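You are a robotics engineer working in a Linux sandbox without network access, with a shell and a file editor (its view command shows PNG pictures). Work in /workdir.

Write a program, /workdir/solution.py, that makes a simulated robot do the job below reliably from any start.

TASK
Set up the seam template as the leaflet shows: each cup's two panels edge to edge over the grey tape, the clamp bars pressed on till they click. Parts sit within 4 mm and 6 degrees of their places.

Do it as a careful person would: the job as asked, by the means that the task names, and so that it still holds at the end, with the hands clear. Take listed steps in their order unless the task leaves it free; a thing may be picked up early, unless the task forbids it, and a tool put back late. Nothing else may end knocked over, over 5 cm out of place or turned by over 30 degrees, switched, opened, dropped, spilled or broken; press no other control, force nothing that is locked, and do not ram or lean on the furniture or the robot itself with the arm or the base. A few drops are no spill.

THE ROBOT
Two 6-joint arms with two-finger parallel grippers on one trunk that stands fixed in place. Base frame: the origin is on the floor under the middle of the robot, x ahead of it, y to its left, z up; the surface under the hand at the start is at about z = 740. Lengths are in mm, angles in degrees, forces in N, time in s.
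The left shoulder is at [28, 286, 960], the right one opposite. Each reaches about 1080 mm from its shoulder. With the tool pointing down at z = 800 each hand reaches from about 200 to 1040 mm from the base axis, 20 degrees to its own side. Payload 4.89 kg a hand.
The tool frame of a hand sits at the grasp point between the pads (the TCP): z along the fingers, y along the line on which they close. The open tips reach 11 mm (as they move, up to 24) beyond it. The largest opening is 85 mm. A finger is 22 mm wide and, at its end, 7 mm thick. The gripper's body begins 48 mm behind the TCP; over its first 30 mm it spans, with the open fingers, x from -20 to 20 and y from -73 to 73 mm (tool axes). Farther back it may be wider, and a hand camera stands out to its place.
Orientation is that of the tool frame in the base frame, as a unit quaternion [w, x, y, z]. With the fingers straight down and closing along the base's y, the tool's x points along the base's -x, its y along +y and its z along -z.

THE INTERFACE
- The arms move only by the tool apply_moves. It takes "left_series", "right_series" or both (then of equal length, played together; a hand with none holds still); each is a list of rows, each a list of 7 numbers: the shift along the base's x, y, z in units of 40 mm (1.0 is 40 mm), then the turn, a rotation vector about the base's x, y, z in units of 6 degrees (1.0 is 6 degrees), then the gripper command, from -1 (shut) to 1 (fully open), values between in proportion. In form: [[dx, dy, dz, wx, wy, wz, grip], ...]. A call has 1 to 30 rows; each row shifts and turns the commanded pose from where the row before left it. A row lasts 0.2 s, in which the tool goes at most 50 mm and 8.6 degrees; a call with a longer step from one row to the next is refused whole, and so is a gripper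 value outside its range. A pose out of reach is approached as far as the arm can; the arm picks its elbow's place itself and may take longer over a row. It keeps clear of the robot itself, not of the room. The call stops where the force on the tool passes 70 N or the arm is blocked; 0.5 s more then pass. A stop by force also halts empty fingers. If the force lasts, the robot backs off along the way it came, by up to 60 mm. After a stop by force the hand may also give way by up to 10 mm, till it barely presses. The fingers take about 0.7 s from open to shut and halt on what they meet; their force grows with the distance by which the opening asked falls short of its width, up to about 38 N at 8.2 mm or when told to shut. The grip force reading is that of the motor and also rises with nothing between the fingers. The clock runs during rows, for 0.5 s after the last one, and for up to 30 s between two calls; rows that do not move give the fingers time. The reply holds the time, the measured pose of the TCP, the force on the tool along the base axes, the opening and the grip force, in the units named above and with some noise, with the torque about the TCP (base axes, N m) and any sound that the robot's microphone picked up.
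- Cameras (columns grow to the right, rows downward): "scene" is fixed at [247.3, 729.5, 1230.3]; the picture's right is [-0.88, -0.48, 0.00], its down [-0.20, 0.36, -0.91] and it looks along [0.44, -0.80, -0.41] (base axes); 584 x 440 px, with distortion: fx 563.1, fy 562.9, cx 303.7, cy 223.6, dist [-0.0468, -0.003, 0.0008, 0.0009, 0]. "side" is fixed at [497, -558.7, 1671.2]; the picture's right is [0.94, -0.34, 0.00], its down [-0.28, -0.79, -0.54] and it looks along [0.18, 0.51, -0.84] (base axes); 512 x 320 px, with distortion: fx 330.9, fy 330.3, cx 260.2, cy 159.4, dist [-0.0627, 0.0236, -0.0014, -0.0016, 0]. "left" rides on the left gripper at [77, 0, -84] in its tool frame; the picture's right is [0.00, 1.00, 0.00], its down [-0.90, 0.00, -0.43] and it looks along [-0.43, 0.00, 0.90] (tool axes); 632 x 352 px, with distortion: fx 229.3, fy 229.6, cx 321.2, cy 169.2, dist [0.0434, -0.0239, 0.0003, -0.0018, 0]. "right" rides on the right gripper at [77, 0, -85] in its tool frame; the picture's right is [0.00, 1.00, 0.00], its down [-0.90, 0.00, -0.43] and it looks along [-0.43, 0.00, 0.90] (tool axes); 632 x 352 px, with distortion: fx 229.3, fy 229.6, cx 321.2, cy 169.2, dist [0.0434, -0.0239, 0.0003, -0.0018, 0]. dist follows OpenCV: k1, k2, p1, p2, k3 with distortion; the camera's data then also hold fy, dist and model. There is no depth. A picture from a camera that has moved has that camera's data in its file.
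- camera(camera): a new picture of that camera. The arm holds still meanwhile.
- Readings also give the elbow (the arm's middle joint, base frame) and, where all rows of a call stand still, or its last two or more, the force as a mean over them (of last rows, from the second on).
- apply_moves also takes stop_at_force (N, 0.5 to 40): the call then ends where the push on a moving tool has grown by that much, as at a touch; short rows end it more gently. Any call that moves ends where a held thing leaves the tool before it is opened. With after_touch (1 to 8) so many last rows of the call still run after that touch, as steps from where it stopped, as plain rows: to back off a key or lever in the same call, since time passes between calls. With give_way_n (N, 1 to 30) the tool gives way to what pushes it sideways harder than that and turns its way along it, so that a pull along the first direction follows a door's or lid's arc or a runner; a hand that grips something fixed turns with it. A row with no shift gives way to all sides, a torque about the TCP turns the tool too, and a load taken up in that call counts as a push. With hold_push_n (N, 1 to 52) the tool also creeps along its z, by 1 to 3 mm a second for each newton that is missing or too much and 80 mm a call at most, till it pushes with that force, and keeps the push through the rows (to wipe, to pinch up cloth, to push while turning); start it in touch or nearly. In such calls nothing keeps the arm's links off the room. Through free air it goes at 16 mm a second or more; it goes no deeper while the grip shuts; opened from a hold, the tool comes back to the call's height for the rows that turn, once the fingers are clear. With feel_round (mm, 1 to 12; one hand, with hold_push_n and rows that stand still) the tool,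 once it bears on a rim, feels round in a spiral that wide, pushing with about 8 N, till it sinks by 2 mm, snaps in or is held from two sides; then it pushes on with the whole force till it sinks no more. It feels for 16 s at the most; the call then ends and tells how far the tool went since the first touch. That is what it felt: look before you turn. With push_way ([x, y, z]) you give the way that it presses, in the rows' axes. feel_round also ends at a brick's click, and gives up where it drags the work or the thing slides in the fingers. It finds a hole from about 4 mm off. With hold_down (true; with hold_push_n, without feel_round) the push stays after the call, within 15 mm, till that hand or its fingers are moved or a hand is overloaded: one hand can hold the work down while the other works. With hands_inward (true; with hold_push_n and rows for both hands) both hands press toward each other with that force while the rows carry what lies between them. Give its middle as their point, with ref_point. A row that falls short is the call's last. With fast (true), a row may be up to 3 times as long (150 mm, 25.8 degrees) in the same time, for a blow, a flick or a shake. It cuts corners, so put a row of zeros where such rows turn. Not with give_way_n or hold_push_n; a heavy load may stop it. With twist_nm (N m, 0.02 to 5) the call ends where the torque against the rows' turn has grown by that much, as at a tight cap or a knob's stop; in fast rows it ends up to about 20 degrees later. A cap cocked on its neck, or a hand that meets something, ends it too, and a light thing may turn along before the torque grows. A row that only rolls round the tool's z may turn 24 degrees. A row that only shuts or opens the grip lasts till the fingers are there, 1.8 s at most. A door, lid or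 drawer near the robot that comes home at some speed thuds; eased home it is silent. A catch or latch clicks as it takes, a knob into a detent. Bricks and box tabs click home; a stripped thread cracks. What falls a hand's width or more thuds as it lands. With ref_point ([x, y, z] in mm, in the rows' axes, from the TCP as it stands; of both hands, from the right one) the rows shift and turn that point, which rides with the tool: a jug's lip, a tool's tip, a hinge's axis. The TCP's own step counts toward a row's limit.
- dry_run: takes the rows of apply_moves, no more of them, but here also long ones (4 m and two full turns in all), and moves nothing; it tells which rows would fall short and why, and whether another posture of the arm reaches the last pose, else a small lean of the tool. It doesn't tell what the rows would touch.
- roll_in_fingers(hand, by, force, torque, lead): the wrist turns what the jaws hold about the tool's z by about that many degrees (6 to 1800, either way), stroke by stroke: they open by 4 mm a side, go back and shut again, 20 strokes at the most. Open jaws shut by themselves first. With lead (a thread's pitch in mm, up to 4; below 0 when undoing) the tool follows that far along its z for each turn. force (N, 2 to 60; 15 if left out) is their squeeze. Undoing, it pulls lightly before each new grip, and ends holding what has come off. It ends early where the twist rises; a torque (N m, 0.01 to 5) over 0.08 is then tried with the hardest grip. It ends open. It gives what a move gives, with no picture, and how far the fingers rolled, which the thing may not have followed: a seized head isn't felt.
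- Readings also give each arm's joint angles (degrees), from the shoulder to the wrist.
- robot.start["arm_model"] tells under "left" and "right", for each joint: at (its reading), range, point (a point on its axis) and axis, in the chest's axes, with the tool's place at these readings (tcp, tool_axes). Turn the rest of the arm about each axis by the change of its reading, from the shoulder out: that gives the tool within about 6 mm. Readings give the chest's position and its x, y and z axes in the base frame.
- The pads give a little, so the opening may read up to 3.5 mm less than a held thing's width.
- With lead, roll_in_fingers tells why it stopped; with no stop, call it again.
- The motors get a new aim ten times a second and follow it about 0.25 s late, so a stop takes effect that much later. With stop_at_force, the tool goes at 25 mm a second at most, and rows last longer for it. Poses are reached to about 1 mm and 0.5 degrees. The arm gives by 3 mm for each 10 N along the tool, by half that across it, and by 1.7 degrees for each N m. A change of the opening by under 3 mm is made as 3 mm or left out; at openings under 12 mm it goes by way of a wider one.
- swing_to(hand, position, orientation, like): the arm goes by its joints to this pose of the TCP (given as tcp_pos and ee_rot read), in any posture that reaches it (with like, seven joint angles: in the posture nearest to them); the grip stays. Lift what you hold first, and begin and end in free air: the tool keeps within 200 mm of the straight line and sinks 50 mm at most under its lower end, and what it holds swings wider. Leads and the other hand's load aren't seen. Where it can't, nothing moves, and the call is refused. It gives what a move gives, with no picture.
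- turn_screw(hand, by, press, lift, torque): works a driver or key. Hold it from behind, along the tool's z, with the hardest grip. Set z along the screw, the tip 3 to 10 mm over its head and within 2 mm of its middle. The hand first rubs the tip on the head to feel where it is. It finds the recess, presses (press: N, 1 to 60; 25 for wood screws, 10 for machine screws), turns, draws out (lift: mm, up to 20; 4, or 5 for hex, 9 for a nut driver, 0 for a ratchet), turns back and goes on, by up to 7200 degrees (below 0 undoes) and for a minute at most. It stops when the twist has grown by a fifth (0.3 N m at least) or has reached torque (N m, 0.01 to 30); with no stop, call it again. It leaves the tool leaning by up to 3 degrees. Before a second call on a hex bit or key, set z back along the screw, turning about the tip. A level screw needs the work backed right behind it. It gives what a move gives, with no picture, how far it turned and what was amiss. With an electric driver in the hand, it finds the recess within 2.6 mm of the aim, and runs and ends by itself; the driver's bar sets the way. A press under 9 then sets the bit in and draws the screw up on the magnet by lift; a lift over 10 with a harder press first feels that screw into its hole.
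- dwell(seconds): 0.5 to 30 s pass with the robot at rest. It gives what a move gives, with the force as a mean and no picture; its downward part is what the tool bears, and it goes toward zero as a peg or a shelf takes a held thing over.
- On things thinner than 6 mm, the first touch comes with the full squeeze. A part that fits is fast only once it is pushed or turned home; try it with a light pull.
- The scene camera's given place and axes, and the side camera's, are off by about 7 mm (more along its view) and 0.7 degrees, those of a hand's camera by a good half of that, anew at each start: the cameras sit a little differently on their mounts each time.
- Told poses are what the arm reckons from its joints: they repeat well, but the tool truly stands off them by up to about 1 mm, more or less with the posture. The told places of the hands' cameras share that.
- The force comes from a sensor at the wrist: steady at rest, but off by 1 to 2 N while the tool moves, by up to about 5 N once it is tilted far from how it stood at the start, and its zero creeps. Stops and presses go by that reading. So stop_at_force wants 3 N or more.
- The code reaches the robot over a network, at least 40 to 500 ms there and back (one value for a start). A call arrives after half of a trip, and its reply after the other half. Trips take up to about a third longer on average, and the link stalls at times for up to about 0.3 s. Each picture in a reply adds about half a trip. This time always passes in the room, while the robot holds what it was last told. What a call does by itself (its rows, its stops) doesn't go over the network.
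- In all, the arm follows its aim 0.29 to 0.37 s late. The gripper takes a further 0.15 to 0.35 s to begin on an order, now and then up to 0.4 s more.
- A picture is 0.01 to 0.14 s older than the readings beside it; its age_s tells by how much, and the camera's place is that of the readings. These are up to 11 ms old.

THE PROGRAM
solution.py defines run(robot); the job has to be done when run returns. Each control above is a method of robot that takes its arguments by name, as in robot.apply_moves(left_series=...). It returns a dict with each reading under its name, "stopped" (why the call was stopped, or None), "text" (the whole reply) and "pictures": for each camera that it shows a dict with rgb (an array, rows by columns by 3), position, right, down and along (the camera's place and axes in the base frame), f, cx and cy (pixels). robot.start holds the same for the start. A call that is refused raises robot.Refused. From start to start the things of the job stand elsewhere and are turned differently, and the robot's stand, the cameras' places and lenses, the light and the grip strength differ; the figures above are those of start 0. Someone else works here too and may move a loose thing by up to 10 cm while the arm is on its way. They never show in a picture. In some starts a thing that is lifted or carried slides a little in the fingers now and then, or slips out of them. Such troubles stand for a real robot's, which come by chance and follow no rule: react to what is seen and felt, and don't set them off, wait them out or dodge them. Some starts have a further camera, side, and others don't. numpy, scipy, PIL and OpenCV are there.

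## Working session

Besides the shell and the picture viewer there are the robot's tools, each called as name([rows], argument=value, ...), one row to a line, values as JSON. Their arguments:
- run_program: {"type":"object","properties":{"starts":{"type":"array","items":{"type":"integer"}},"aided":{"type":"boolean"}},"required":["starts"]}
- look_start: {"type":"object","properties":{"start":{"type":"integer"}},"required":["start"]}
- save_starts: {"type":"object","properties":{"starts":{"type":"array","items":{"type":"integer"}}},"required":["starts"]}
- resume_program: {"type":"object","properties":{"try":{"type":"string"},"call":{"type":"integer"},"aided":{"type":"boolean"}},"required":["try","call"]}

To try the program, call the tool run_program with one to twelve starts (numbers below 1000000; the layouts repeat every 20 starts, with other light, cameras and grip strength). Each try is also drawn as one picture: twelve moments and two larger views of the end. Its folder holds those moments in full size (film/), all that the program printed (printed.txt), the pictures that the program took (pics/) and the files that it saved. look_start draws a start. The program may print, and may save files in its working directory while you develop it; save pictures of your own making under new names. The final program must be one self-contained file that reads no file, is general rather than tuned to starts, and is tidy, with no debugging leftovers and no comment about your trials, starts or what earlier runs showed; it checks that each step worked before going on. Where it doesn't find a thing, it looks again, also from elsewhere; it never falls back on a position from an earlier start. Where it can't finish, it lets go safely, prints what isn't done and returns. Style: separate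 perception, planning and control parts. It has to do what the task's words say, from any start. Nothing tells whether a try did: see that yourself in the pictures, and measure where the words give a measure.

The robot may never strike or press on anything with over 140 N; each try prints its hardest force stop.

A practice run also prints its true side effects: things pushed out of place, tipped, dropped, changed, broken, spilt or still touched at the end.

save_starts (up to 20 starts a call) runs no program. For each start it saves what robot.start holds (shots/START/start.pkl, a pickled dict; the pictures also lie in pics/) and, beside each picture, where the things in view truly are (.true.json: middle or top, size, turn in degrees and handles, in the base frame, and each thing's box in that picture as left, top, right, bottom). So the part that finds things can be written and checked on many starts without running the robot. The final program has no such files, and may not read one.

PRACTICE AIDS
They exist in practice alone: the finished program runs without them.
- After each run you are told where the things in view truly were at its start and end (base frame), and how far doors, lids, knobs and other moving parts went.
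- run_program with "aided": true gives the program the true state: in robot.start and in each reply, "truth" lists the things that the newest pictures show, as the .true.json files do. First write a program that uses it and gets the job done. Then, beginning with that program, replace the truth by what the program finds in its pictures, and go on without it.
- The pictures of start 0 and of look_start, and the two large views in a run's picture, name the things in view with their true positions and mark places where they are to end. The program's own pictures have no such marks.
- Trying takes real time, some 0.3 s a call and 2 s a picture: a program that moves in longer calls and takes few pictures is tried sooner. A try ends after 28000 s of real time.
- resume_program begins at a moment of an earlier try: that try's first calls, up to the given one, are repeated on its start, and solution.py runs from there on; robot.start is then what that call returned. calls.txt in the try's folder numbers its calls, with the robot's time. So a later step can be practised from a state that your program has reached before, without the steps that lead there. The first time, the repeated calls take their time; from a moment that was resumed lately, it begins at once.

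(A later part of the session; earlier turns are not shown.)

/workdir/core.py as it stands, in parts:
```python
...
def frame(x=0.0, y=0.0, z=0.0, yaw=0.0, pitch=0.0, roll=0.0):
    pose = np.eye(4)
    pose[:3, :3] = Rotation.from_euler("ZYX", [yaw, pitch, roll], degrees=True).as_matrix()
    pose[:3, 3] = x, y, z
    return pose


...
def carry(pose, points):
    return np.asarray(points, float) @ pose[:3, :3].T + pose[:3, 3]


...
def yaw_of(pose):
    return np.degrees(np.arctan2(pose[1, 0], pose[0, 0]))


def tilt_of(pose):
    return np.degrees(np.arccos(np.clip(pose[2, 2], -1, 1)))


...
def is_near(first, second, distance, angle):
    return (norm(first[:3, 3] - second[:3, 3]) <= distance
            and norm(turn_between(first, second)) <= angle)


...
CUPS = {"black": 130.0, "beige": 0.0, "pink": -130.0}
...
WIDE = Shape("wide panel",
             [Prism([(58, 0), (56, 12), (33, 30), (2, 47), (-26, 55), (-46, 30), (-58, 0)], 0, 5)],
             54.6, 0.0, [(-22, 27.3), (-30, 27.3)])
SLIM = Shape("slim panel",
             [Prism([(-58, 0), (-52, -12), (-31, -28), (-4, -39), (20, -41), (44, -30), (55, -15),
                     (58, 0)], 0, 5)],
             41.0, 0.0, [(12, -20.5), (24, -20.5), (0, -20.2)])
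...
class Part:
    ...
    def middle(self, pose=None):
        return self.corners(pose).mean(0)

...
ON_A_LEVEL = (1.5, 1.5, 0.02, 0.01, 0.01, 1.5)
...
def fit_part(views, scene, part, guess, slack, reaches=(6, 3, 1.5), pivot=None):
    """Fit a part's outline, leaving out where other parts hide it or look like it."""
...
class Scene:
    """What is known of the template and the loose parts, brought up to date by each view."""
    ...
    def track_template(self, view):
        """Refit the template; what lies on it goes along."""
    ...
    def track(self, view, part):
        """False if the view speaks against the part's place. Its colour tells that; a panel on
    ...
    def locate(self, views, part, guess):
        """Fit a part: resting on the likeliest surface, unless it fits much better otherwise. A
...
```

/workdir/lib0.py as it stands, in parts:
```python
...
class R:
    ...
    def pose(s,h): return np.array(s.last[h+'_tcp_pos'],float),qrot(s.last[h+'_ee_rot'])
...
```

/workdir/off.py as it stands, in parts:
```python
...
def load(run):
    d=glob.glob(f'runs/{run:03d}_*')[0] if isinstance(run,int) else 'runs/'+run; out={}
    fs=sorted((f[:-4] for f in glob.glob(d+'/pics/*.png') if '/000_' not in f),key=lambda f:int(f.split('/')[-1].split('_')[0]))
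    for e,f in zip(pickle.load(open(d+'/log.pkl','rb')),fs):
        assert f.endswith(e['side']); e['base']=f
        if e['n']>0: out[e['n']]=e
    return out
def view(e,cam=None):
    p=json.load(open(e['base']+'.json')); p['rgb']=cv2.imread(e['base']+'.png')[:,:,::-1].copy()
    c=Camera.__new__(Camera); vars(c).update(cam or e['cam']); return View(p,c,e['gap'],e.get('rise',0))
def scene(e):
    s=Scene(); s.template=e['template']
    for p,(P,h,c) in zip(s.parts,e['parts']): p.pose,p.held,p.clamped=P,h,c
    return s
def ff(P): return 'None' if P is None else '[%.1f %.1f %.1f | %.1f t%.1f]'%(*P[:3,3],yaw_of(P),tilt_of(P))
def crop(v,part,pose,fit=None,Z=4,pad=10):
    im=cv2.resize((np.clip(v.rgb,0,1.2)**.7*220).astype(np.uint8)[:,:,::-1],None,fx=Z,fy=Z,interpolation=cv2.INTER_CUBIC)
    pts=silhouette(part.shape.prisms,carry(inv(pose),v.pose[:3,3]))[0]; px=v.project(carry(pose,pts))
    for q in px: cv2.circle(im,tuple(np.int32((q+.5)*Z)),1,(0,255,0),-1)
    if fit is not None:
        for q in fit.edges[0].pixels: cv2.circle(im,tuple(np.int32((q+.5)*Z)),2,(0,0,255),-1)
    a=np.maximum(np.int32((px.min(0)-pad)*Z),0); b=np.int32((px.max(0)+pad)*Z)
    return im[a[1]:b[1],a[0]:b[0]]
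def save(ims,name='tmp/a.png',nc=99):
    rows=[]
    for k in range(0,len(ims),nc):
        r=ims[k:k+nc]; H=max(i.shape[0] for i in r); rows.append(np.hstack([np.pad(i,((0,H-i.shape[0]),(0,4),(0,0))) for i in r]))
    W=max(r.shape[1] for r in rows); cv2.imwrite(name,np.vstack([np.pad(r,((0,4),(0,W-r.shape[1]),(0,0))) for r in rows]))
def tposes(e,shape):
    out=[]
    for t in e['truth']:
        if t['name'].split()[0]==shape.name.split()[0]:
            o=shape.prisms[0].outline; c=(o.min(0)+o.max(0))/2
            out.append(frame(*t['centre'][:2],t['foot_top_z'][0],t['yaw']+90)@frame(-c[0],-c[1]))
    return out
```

run_program(starts=[1036,1038,1039,1032,1034,1031], aided=true)

```text
start 1036: the program ran to its end; ended at 634 s after 290 calls; force stops 0; side effects: none; picture: runs/031_start1036/film.png
truly, at the start (base frame, mm): wide cup panel middle [795.0, 275.0, 758.0], turned -90.0 degrees; slim cup panel middle [795.0, -365.0, 758.0], turned -90.0 degrees; wide cup panel middle [795.0, 375.0, 758.0], turned -90.0 degrees; slim cup panel middle [640.0, -315.0, 758.0], turned -90.0 degrees; wide cup panel middle [640.0, 325.0, 758.0], turned -90.0 degrees; slim cup panel middle [795.0, -265.0, 758.0], turned -90.0 degrees; clamp bar middle [662.0, 110.0, 757.0], turned 0.0 degrees; clamp bar middle [662.0, -100.0, 757.0], turned 0.0 degrees; clamp bar middle [623.0, 133.0, 757.0], turned -179.0 degrees; clamp bar middle [620.0, -100.0, 757.0], turned 0.0 degrees; clamp bar middle [578.0, 110.0, 757.0], turned 0.0 degrees; clamp bar middle [578.0, -100.0, 757.0], turned 0.0 degrees; seam template board middle [720.0, 5.0, 748.0], turned -90.0 degrees; seam template middle [785.0, 5.0, 759.0], turned -90.0 degrees
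truly, at the end (base frame, mm): wide cup panel middle [785.0, 163.0, 758.0], turned -90.0 degrees; slim cup panel middle [786.0, 115.0, 758.0], turned -90.0 degrees; wide cup panel middle [785.0, 33.0, 758.0], turned -90.0 degrees; slim cup panel middle [785.0, -15.0, 758.0], turned -90.0 degrees; wide cup panel middle [785.0, -98.0, 758.0], turned -90.0 degrees; slim cup panel middle [785.0, -145.0, 758.0], turned -90.0 degrees; clamp bar middle [785.0, -147.0, 771.0], turned -90.0 degrees; clamp bar middle [785.0, -103.0, 771.0], turned 90.0 degrees; clamp bar middle [785.0, 113.0, 771.0], turned -90.0 degrees; clamp bar middle [785.0, -17.0, 771.0], turned 90.0 degrees; clamp bar middle [785.0, 157.0, 771.0], turned 90.0 degrees; clamp bar middle [785.0, 27.0, 771.0], turned 90.0 degrees
1 The template is set up.
drops 0
calls 290 pictures 50 robot s 634.1 real s 753 cpu 41

start 1038: the program ran to its end; ended at 653 s after 284 calls; force stops 0; side effects: none; picture: runs/031_start1038/film.png
truly, at the start (base frame, mm): wide cup panel middle [795.0, 275.0, 758.0], turned -90.0 degrees; slim cup panel middle [795.0, -365.0, 758.0], turned -90.0 degrees; wide cup panel middle [795.0, 375.0, 758.0], turned -90.0 degrees; slim cup panel middle [640.0, -315.0, 758.0], turned -90.0 degrees; wide cup panel middle [640.0, 325.0, 758.0], turned -90.0 degrees; slim cup panel middle [795.0, -265.0, 758.0], turned -90.0 degrees; clamp bar middle [662.0, 110.0, 757.0], turned 0.0 degrees; clamp bar middle [656.0, -125.0, 757.0], turned -177.0 degrees; clamp bar middle [620.0, 110.0, 757.0], turned 0.0 degrees; clamp bar middle [620.0, -100.0, 757.0], turned 0.0 degrees; clamp bar middle [578.0, 110.0, 757.0], turned 0.0 degrees; clamp bar middle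 [569.0, -125.0, 757.0], turned -177.0 degrees; seam template board middle [720.0, 5.0, 748.0], turned -90.0 degrees; seam template middle [785.0, 5.0, 759.0], turned -90.0 degrees
truly, at the end (base frame, mm): wide cup panel middle [785.0, 162.0, 758.0], turned -90.0 degrees; slim cup panel middle [786.0, 114.0, 758.0], turned -90.0 degrees; wide cup panel middle [784.0, 32.0, 758.0], turned -90.0 degrees; slim cup panel middle [785.0, -16.0, 758.0], turned -90.0 degrees; wide cup panel middle [784.0, -96.0, 758.0], turned -90.0 degrees; slim cup panel middle [785.0, -144.0, 758.0], turned -90.0 degrees; clamp bar middle [785.0, -147.0, 771.0], turned 90.0 degrees; clamp bar middle [785.0, -103.0, 771.0], turned -90.0 degrees; clamp bar middle [785.0, 113.0, 771.0], turned 90.0 degrees; clamp bar middle [785.0, -17.0, 771.0], turned 90.0 degrees; clamp bar middle [785.0, 157.0, 771.0], turned 90.0 degrees; clamp bar middle [785.0, 27.0, 771.0], turned -90.0 degrees
1 The template is set up.
drops 0
calls 284 pictures 50 robot s 653.4 real s 785 cpu 46

start 1039: the program ran to its end; ended at 547 s after 271 calls; force stops 0; side effects: none; picture: runs/031_start1039/film.png
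truly, at the start (base frame, mm): wide cup panel middle [795.0, 275.0, 758.0], turned -90.0 degrees; slim cup panel middle [795.0, -365.0, 758.0], turned -90.0 degrees; wide cup panel middle [795.0, 375.0, 758.0], turned -90.0 degrees; slim cup panel middle [640.0, -315.0, 758.0], turned -90.0 degrees; wide cup panel middle [640.0, 325.0, 758.0], turned -90.0 degrees; slim cup panel middle [795.0, -265.0, 758.0], turned -90.0 degrees; clamp bar middle [662.0, 110.0, 757.0], turned 0.0 degrees; clamp bar middle [662.0, -100.0, 757.0], turned 0.0 degrees; clamp bar middle [620.0, 110.0, 757.0], turned 0.0 degrees; clamp bar middle [620.0, -100.0, 757.0], turned 0.0 degrees; clamp bar middle [580.0, 129.0, 757.0], turned -3.0 degrees; clamp bar middle [578.0, -100.0, 757.0], turned 0.0 degrees; seam template board middle [720.0, 5.0, 748.0], turned -90.0 degrees; seam template middle [785.0, 5.0, 759.0], turned -90.0 degrees
truly, at the end (base frame, mm): wide cup panel middle [784.0, 162.0, 758.0], turned -90.0 degrees; slim cup panel middle [785.0, 115.0, 758.0], turned -90.0 degrees; wide cup panel middle [786.0, 33.0, 758.0], turned -90.0 degrees; slim cup panel middle [786.0, -14.0, 758.0], turned -90.0 degrees; wide cup panel middle [786.0, -96.0, 758.0], turned -90.0 degrees; slim cup panel middle [785.0, -144.0, 758.0], turned -90.0 degrees; clamp bar middle [785.0, -147.0, 771.0], turned 90.0 degrees; clamp bar middle [785.0, -103.0, 771.0], turned 90.0 degrees; clamp bar middle [785.0, 113.0, 771.0], turned 90.0 degrees; clamp bar middle [785.0, -17.0, 771.0], turned 90.0 degrees; clamp bar middle [785.0, 157.0, 771.0], turned -90.0 degrees; clamp bar middle [785.0, 27.0, 771.0], turned 90.0 degrees
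1 The template is set up.
drops 0
calls 271 pictures 46 robot s 547.1 real s 662 cpu 39

start 1032: the program ran to its end; ended at 546 s after 266 calls; force stops 0; side effects: none; picture: runs/031_start1032/film.png
truly, at the start (base frame, mm): wide cup panel middle [695.0, 275.0, 758.0], turned -90.0 degrees; slim cup panel middle [695.0, -365.0, 758.0], turned -90.0 degrees; wide cup panel middle [695.0, 375.0, 758.0], turned -90.0 degrees; slim cup panel middle [540.0, -315.0, 758.0], turned -90.0 degrees; wide cup panel middle [540.0, 325.0, 758.0], turned -90.0 degrees; slim cup panel middle [695.0, -265.0, 758.0], turned -90.0 degrees; clamp bar middle [506.0, 265.0, 757.0], turned 93.0 degrees; clamp bar middle [562.0, -100.0, 757.0], turned 0.0 degrees; clamp bar middle [544.0, 144.0, 757.0], turned -162.0 degrees; clamp bar middle [520.0, -100.0, 757.0], turned 0.0 degrees; clamp bar middle [478.0, 110.0, 757.0], turned 0.0 degrees; clamp bar middle [478.0, -100.0, 757.0], turned 0.0 degrees; seam template middle [685.0, 5.0, 759.0], turned -90.0 degrees; seam template board middle [620.0, 5.0, 748.0], turned -90.0 degrees; seam template leaflet middle [947.0, -21.0, 873.0], turned -85.0 degrees
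truly, at the end (base frame, mm): wide cup panel middle [684.0, 163.0, 758.0], turned -90.0 degrees; slim cup panel middle [686.0, 116.0, 758.0], turned -90.0 degrees; wide cup panel middle [686.0, 33.0, 758.0], turned -90.0 degrees; slim cup panel middle [685.0, -15.0, 758.0], turned -90.0 degrees; wide cup panel middle [685.0, -96.0, 758.0], turned -90.0 degrees; slim cup panel middle [684.0, -144.0, 758.0], turned -90.0 degrees; clamp bar middle [685.0, 157.0, 771.0], turned 90.0 degrees; clamp bar middle [685.0, -147.0, 771.0], turned 90.0 degrees; clamp bar middle [685.0, 27.0, 771.0], turned -90.0 degrees; clamp bar middle [685.0, -103.0, 771.0], turned 90.0 degrees; clamp bar middle [685.0, 113.0, 771.0], turned 90.0 degrees; clamp bar middle [685.0, -17.0, 771.0], turned 90.0 degrees
1 The template is set up.
drops 0
calls 266 pictures 46 robot s 545.8 real s 667 cpu 37

start 1034: the program ran to its end; ended at 627 s after 305 calls; force stops 0; side effects: none; picture: runs/031_start1034/film.png
truly, at the start (base frame, mm): wide cup panel middle [795.0, 375.0, 758.0], turned -90.0 degrees; slim cup panel middle [795.0, -265.0, 758.0], turned -90.0 degrees; wide cup panel middle [795.0, 475.0, 758.0], turned -90.0 degrees; slim cup panel middle [640.0, -215.0, 758.0], turned -90.0 degrees; wide cup panel middle [640.0, 425.0, 758.0], turned -90.0 degrees; slim cup panel middle [795.0, -165.0, 758.0], turned -90.0 degrees; clamp bar middle [662.0, 210.0, 757.0], turned 0.0 degrees; clamp bar middle [662.0, 0.0, 757.0], turned 0.0 degrees; clamp bar middle [620.0, 210.0, 757.0], turned 0.0 degrees; clamp bar middle [620.0, 0.0, 757.0], turned 0.0 degrees; clamp bar middle [566.0, 284.0, 757.0], turned 173.0 degrees; clamp bar middle [545.0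, -47.0, 754.0], turned 12.0 degrees; seam template board middle [720.0, 105.0, 748.0], turned -90.0 degrees; seam template middle [785.0, 105.0, 759.0], turned -90.0 degrees
truly, at the end (base frame, mm): wide cup panel middle [785.0, 263.0, 758.0], turned -90.0 degrees; slim cup panel middle [786.0, 215.0, 758.0], turned -90.0 degrees; wide cup panel middle [785.0, 133.0, 758.0], turned -89.0 degrees; slim cup panel middle [785.0, 85.0, 758.0], turned -89.0 degrees; wide cup panel middle [786.0, 3.0, 758.0], turned -90.0 degrees; slim cup panel middle [785.0, -44.0, 758.0], turned -90.0 degrees; clamp bar middle [785.0, 127.0, 771.0], turned -90.0 degrees; clamp bar middle [785.0, -47.0, 771.0], turned 90.0 degrees; clamp bar middle [785.0, 213.0, 771.0], turned 90.0 degrees; clamp bar middle [785.0, -3.0, 771.0], turned 90.0 degrees; clamp bar middle [785.0, 257.0, 771.0], turned 90.0 degrees; clamp bar middle [785.0, 83.0, 771.0], turned 90.0 degrees; seam template board middle [720.0, 105.0, 748.0], turned -90.0 degrees
1 The template is set up.
drops 0
calls 305 pictures 52 robot s 627.4 real s 710 cpu 43

start 1031: the program ran to its end; ended at 666 s after 291 calls; force stops 0; side effects: none; picture: runs/031_start1031/film.png
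truly, at the start (base frame, mm): wide cup panel middle [795.0, 375.0, 758.0], turned -90.0 degrees; slim cup panel middle [795.0, -265.0, 758.0], turned -90.0 degrees; wide cup panel middle [795.0, 475.0, 758.0], turned -90.0 degrees; slim cup panel middle [640.0, -215.0, 758.0], turned -90.0 degrees; wide cup panel middle [640.0, 425.0, 758.0], turned -90.0 degrees; slim cup panel middle [795.0, -165.0, 758.0], turned -90.0 degrees; clamp bar middle [662.0, 210.0, 757.0], turned 0.0 degrees; clamp bar middle [662.0, 0.0, 757.0], turned 0.0 degrees; clamp bar middle [630.0, 299.0, 757.0], turned -2.0 degrees; clamp bar middle [620.0, 0.0, 757.0], turned 0.0 degrees; clamp bar middle [573.0, 241.0, 757.0], turned 173.0 degrees; clamp bar middle [586.0, 0.0, 757.0], turned -4.0 degrees; seam template board middle [720.0, 105.0, 748.0], turned -90.0 degrees
truly, at the end (base frame, mm): wide cup panel middle [785.0, 263.0, 758.0], turned -90.0 degrees; slim cup panel middle [785.0, 216.0, 758.0], turned -90.0 degrees; wide cup panel middle [785.0, 132.0, 758.0], turned -90.0 degrees; slim cup panel middle [786.0, 84.0, 758.0], turned -90.0 degrees; wide cup panel middle [785.0, 1.0, 758.0], turned -90.0 degrees; slim cup panel middle [785.0, -46.0, 758.0], turned -90.0 degrees; clamp bar middle [785.0, 127.0, 771.0], turned 90.0 degrees; clamp bar middle [785.0, -47.0, 771.0], turned 90.0 degrees; clamp bar middle [785.0, 213.0, 771.0], turned -90.0 degrees; clamp bar middle [785.0, -3.0, 771.0], turned 90.0 degrees; clamp bar middle [785.0, 257.0, 771.0], turned 90.0 degrees; clamp bar middle [785.0, 83.0, 771.0], turned -90.0 degrees; seam template board middle [720.0, 105.0, 748.0], turned -90.0 degrees
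1 The template is set up.
drops 0
calls 291 pictures 49 robot s 666.0 real s 740 cpu 40
```

```bash
cd /workdir && for s in 1036 1038 1039 1032 1034 1031; do echo == $s; awk '/picture/{p=$1} /locate (pink|beige|black)/{ if ($0 !~ /t0\.0\] on/ || $0 ~ /sup 0\.[0-8]/) print p,$0}' runs/031_start$s/trace.txt | sed 's/ panel//; s/  */ /g; s/\[[0-9. -]*| [0-9. t-]*\] on T//' | cut -c1-150 | head -14; done
```

```text
== 1036
== 1038
#108 locate beige wide 1  [-0.5 -2.1 -0.0 | 0.2 t0.0] sup 0.87/94 err [-1.1 0.5 0.5] yaw 0.2 tilt 0
#160 locate pink slim 1  [-0.9 -128.6 -0.0 | 0.2 t0.0] sup 0.84/44 err [-2.3 1.3 0.5] yaw 0.3 tilt 0
#230 locate pink wide 1  [-0.5 -130.0 -0.0 | 0.2 t0.0] sup 0.57/36 err [-1. -1.3 0.5] yaw 0.2 tilt 0
== 1039
#136 locate pink wide 1  [0.1 -132.7 -0.0 | -0.1 t0.0] sup 0.86/92 err [ 0. -0.4 0.5] yaw -0.2 tilt 0
#152 locate pink wide 1  [0.1 -132.8 -0.0 | -0.1 t0.0] sup 0.86/91 err [-0. -0.2 0.5] yaw -0.1 tilt 0
== 1032
== 1034
== 1031
#167 locate pink wide 1  [0.1 -132.9 -2.6 | -0.2 t1.7] sup 0.95/104 err [ 0.9 -0.1 -2.5] yaw -0.2 tilt 0
```

```bash
cd /workdir && cat > r1.py <<'EOF'
from off import *
def setup(start,n,colour):
    L=load(f'031_start{start}'); base=glob.glob(f'runs/030_start{start}/pics/{n:03d}_*.png')[0][:-4]; side=base.split('_')[-1]
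    e=dict([x for x in L.values() if x['side']==side][-1]); e['base']=base; e['gap']=85
    v=view(e); s=Scene(); s.template=e['template']
    for c,pair in s.pairs.items():
        for p in pair: p.pose=s.template@frame(y=CUPS[c])
        if c==colour: break
    s.track_template(v); return v,s
CASES=[(1038,144,'beige'),(1038,156,'beige'),(1038,165,'beige'),(1038,213,'pink'),(1038,246,'beige'),(1036,193,'pink'),(1036,239,'pink')]
if __name__=='__main__':
    ims=[]
    for st,n,c in CASES:
        v,s=setup(st,n,c)
        for p in s.pairs[c]:
            lv=fit_part([v],s,p,p.pose,ON_A_LEVEL,(9,6,4,2.5,1.5)); f=s.locate([v],p,p.pose)
            print(st,n,p,'level',ff(inv(s.template)@lv.pose),'%.2f/%d'%(lv.support,lv.count),'final',ff(inv(s.template)@f.pose),'%.2f/%d'%(f.support,f.count))
            if lv.support<0.9: ims.append(crop(v,p,lv.pose,lv))
            p.pose=f.pose
    if ims: save(ims,nc=3)
EOF
python r1.py
```

```text
1038 144 beige wide panel level [-1.1 -1.2 -0.0 | 0.4 t0.0] 0.00/22 final [-1.1 -1.2 -0.0 | 0.4 t0.0] 1.00/22
1038 144 beige slim panel level [-0.4 1.4 -0.0 | 0.1 t0.0] 1.00/50 final [-0.4 1.4 -0.0 | 0.1 t0.0] 1.00/50
1038 156 beige wide panel level [-1.3 -1.6 -0.0 | -0.0 t0.0] 0.00/14 final [-4.0 -0.6 3.2 | 0.4 t0.7] 1.00/65
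1038 156 beige slim panel level [-0.3 1.5 -0.0 | 0.1 t0.0] 1.00/50 final [-0.3 1.5 -0.0 | 0.1 t0.0] 1.00/50
1038 165 beige wide panel level [-1.5 1.0 -0.0 | 0.8 t0.0] 1.00/54 final [-1.5 1.0 -0.0 | 0.8 t0.0] 1.00/54
1038 165 beige slim panel level [-0.2 2.3 -0.0 | 0.3 t0.0] 1.00/55 final [-0.2 2.3 -0.0 | 0.3 t0.0] 1.00/55
1038 213 pink wide panel level [-0.8 -131.5 -0.0 | 0.5 t0.0] 0.70/33 final [-3.9 -130.2 3.6 | 0.7 t0.9] 1.00/65
1038 213 pink slim panel level [-0.5 -128.4 -0.0 | -0.1 t0.0] 1.00/48 final [-0.5 -128.4 -0.0 | -0.1 t0.0] 1.00/48
1038 246 beige wide panel level [-1.5 -0.5 -0.0 | -0.0 t0.0] 1.00/27 final [-1.5 -0.5 -0.0 | -0.0 t0.0] 1.00/27
1038 246 beige slim panel level [-0.4 1.9 -0.0 | 0.3 t0.0] 1.00/53 final [-0.4 1.9 -0.0 | 0.3 t0.0] 1.00/53
1036 193 pink wide panel level [-0.3 -131.5 -0.0 | 0.6 t0.0] 1.00/40 final [-0.3 -131.5 -0.0 | 0.6 t0.0] 1.00/40
1036 193 pink slim panel level [-0.9 -128.9 -0.0 | -0.4 t0.0] 0.71/31 final [-0.9 -128.9 -0.0 | -0.4 t0.0] 0.79/31
1036 239 pink wide panel level [0.4 -128.5 -0.0 | 0.2 t0.0] 0.94/49 final [0.4 -128.5 -0.0 | 0.2 t0.0] 0.94/49
1036 239 pink slim panel level [0.1 -127.5 -0.0 | 0.7 t0.0] 1.00/55 final [0.1 -127.5 -0.0 | 0.7 t0.0] 1.00/55
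```

View /workdir/tmp/a.png

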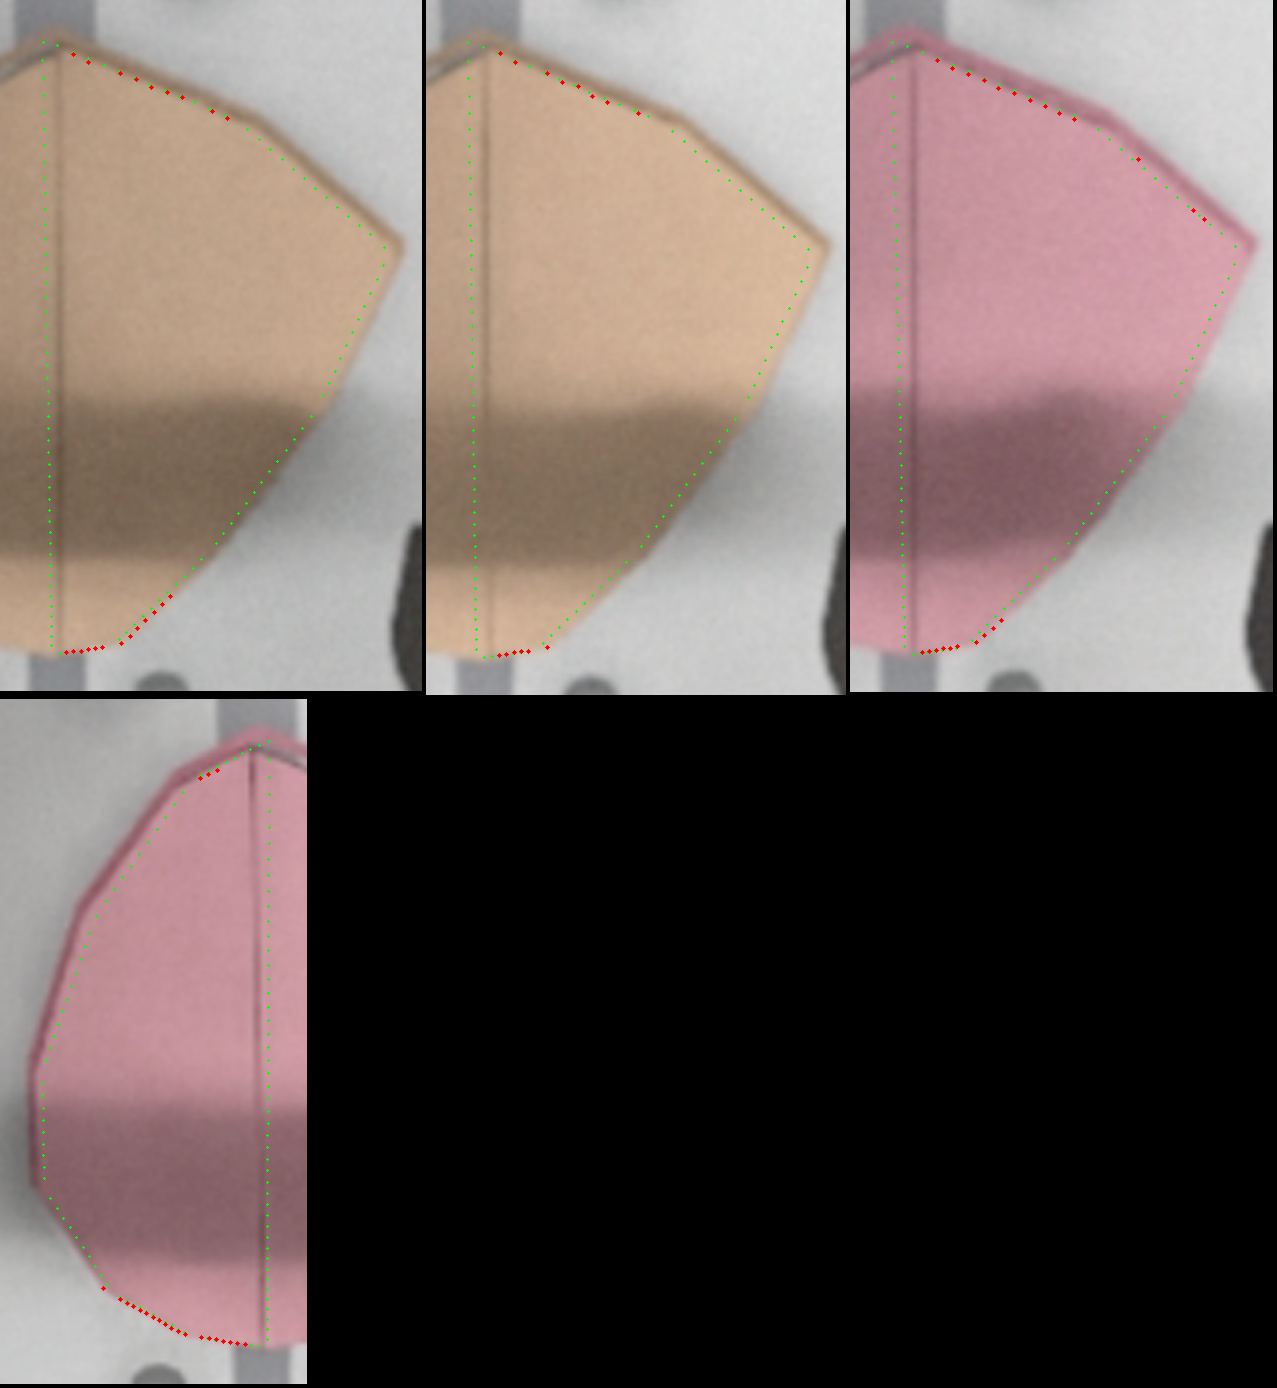

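```bash
cd /workdir && cat > seamset.py <<'EOF'
from off import *
import os
cases=[]
for d in sorted(glob.glob('runs/0*_start*')):
    if not os.path.exists(d+'/log.pkl') or int(d[5:8])<12: continue
    try: L=load(d[5:])
    except Exception as ex: continue
    for n,e in L.items():
        if not e.get('truth') or e['template'] is None or e['gap']<80 or 'cam' not in e: continue
        if not os.path.exists(e['base']+'.json'): continue
        pos=np.array(json.load(open(e['base']+'.json'))['position']); T=e['template']
        for i,(c,y) in enumerate(CUPS.items()):
            cup=T@frame(y=y); rel=carry(inv(cup),pos)
            if abs(rel[1])>6 or abs(abs(rel[0])-77)>8 or not 140<rel[2]<156: continue
            P=e['parts'][2*i:2*i+2]
            if any(p[0] is None or p[1] or p[2] for p in P): continue
            tr=[]
            for sh in (WIDE,SLIM):
                t=[q for q in tposes(e,sh) if norm(q[:2,3]-cup[:2,3])<5.5 and abs(q[2,3]-756)<1]
                if t: tr.append(t[0])
            if len(tr)==2: cases.append(dict(e,run=d[5:],colour=c,true=tr))
print(len(cases),Counter(c['colour'] for c in cases),Counter(c['run'][:3] for c in cases))
pickle.dump(cases,open('seams.pkl','wb'))
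print(np.round(np.percentile([(inv(c['true'][1])@c['true'][0])[1,3] for c in cases],[0,10,50,90,100]),2))
EOF
python seamset.py; nproc; python - <<'EOF'
import pickle
c=pickle.load(open('/workdir/seams.pkl','rb'))[-1]; print(c['truth'][0])
EOF
```

```text
370 Counter({'beige': 138, 'pink': 116, 'black': 116}) Counter({'027': 72, '028': 68, '022': 47, '020': 39, '019': 34, '012': 33, '014': 32, '031': 20, '026': 19, '018': 3, '023': 3})
[-1.02 -1.    0.    0.    4.13]
2
{'name': 'wide cup panel', 'centre': [784.0, 162.0, 758.0], 'size': [55.0, 116.0, 5.0], 'yaw': -90.0, 'tilt': 0, 'foot_top_z': [756.0, 761.0]}
```

```bash
cd /workdir && cat > seameval.py <<'EOF'
from off import *
from multiprocessing import Pool
cases=pickle.load(open('seams.pkl','rb'))
def one(k):
    e=cases[k]; v=view(e); s=scene(e); s.track_template(v); out=[]
    pair=s.pairs[e['colour']]
    ok=[s.track(v,p) for p in pair]
    for p,t,o in zip(pair,e['true'],ok):
        f=s.locate([v],p,p.pose); p.pose=f.pose
        d=p.middle(f.pose)-p.middle(t)
        out+=[d[0],d[1],f.pose[2,3]-756,tilt_of(f.pose),yaw_of(f.pose)-yaw_of(t),f.support*o,f.count]
    return out+[(inv(pair[1].pose)@pair[0].pose)[1,3],(inv(e['true'][1])@e['true'][0])[1,3]]
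def extra():
    import r1
    for st,n,c in r1.CASES:
        v,s=r1.setup(st,n,c); o=[]
        for p in s.pairs[c]:
            f=s.locate([v],p,p.pose); p.pose=f.pose; o.append(ff(frame(y=-CUPS[c])@inv(s.template)@f.pose)+' %.2f/%d'%(f.support,f.count))
        print(st,n,c,*o)
if __name__=='__main__':
    cv2.setNumThreads(1)
    with Pool(2) as P: R=np.array(P.map(one,range(len(cases))))
    np.save('tmp/seam_%s.npy'%(sys.argv[1] if len(sys.argv)>1 else 'x'),R)
    col=np.array([c['colour'] for c in cases])
    for c in CUPS:
        r=R[col==c]
        for nm,o in(('wide',0),('slim',7)):
            print(c,nm,'dx %.2f±%.2f max %.1f dy %.2f±%.2f max %.1f yaw±%.2f'%(r[:,o].mean(),r[:,o].std(),abs(r[:,o]).max(),r[:,o+1].mean(),r[:,o+1].std(),abs(r[:,o+1]).max(),r[:,o+4].std()),'aloft',((abs(r[:,o+2])>.5)|(r[:,o+3]>.2)).sum(),'weak',(r[:,o+5]<.75).sum(),'sup<.9',(r[:,o+5]<.9).sum(),'mincount',r[:,o+6].min())
        g=r[:,14]-np.maximum(r[:,15],0); print('   gap err',np.round(np.percentile(g,[0,5,50,95,100]),2),'gap>1.04 while shut',((r[:,14]>1.04)&(r[:,15]<.5)).sum())
    extra()
EOF
time OMP_NUM_THREADS=1 python seameval.py base
```

```text
black wide dx -0.28±0.81 max 4.0 dy -0.79±3.45 max 37.1 yaw±16.60 aloft 0 weak 1 sup<.9 1 mincount 10.0
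black slim dx -0.28±0.80 max 2.5 dy 0.23±0.59 max 1.7 yaw±0.44 aloft 0 weak 0 sup<.9 0 mincount 34.0
   gap err [-2.11 -1.66 -0.85 -0.03 12.66] gap>1.04 while shut 1
beige wide dx -0.29±0.85 max 2.4 dy -0.34±0.69 max 2.6 yaw±0.32 aloft 0 weak 1 sup<.9 1 mincount 6.0
beige slim dx -0.56±1.18 max 5.9 dy 0.82±0.76 max 4.7 yaw±0.58 aloft 6 weak 1 sup<.9 3 mincount 25.0
   gap err [-4.65 -2.5  -1.31 -0.73  0.8 ] gap>1.04 while shut 0
pink wide dx -0.23±1.54 max 5.5 dy -1.59±6.77 max 37.8 yaw±30.62 aloft 2 weak 5 sup<.9 5 mincount 20.0
pink slim dx -0.44±1.63 max 6.7 dy 1.09±0.69 max 4.3 yaw±0.72 aloft 10 weak 2 sup<.9 5 mincount 25.0
   gap err [-6.02 -3.08 -1.36 -0.72 12.12] gap>1.04 while shut 0
1038 144 beige [-1.1 -1.2 -0.0 | 0.4 t0.0] 1.00/22 [-0.4 1.4 -0.0 | 0.1 t0.0] 1.00/50
1038 156 beige [-4.0 -0.6 3.2 | 0.4 t0.7] 1.00/65 [-0.3 1.5 -0.0 | 0.1 t0.0] 1.00/50
1038 165 beige [-1.5 1.0 -0.0 | 0.8 t0.0] 1.00/54 [-0.2 2.3 -0.0 | 0.3 t0.0] 1.00/55
1038 213 pink [-3.9 -0.2 3.6 | 0.7 t0.9] 1.00/65 [-0.5 1.6 -0.0 | -0.1 t0.0] 1.00/48
1038 246 beige [-1.5 -0.5 -0.0 | -0.0 t0.0] 1.00/27 [-0.4 1.9 -0.0 | 0.3 t0.0] 1.00/53
1036 193 pink [-0.3 -1.5 -0.0 | 0.6 t0.0] 1.00/40 [-0.9 1.1 -0.0 | -0.4 t0.0] 0.79/31
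1036 239 pink [0.4 1.5 -0.0 | 0.2 t0.0] 0.94/49 [0.1 2.5 -0.0 | 0.7 t0.0] 1.00/55
real	0m48.130s
user	1m30.515s
sys	0m0.295s
```

```bash
cd /workdir && python - <<'EOF'
from off import *
cases=pickle.load(open('seams.pkl','rb')); keep=[]
for e in cases:
    i=list(CUPS).index(e['colour']); P=[p[0] for p in e['parts'][2*i:2*i+2]]
    if not all(is_near(p,t,7,8) for p,t in zip(P,e['true'])): continue
    T=e['template']; x=min((685,735,785),key=lambda a:abs(a-T[0,3])); y=min((-45,5,55,105),key=lambda a:abs(a-T[1,3]))
    t=[t for t in e['truth'] if t['name']=='seam template']
    if t and (abs(t[0]['centre'][0]-x)>.1 or abs(t[0]['centre'][1]-y)>.1 or t[0]['yaw']!=-90): continue
    if abs(yaw_of(T))>0.5 or abs(T[0,3]-x)>2.5 or abs(T[1,3]-y)>2.5: continue
    e['T']=frame(x,y,756); keep.append(e)
print(len(keep)); pickle.dump(keep,open('seams.pkl','wb'))
EOF
sed -i "s/d=p.middle(f.pose)-p.middle(t)/d=p.middle(inv(s.template)@f.pose)-p.middle(inv(e['T'])@t)/" seameval.py
OMP_NUM_THREADS=1 python seameval.py base | head -9; grep -n "def give_of_edges" -A48 src/b_perception.py | head -5
```

```text
350
black wide dx -0.27±0.38 max 1.5 dy -0.40±0.48 max 1.4 yaw±0.32 aloft 0 weak 0 sup<.9 0 mincount 34.0
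black slim dx -0.34±0.39 max 1.4 dy 0.30±0.41 max 1.3 yaw±0.44 aloft 0 weak 0 sup<.9 0 mincount 34.0
   gap err [-2.11 -1.66 -0.85 -0.06  0.85] gap>1.04 while shut 0
beige wide dx -0.35±0.35 max 1.1 dy -0.47±0.43 max 1.4 yaw±0.32 aloft 0 weak 1 sup<.9 1 mincount 6.0
beige slim dx -0.67±0.94 max 6.1 dy 0.70±0.63 max 4.3 yaw±0.59 aloft 6 weak 1 sup<.9 3 mincount 25.0
   gap err [-4.65 -2.51 -1.31 -0.73  0.8 ] gap>1.04 while shut 0
pink wide dx -0.28±0.66 max 5.0 dy -0.76±0.56 max 4.2 yaw±0.32 aloft 1 weak 0 sup<.9 0 mincount 20.0
pink slim dx -0.76±1.15 max 6.0 dy 0.62±0.55 max 3.2 yaw±0.67 aloft 8 weak 1 sup<.9 4 mincount 28.0
   gap err [-5.01 -2.83 -1.42 -0.84 -0.28] gap>1.04 while shut 0
395:def give_of_edges(view, scene, part, pixels):
396-    """A panel blends with the printed outline of its colour, and a black one with a dark gap
397-    beside the plate, so that an edge that shows in such a band may truly lie as far in as the
398-    band reaches. Give that distance in pixels, else 0."""
399-    if part.shape is BAR:
```

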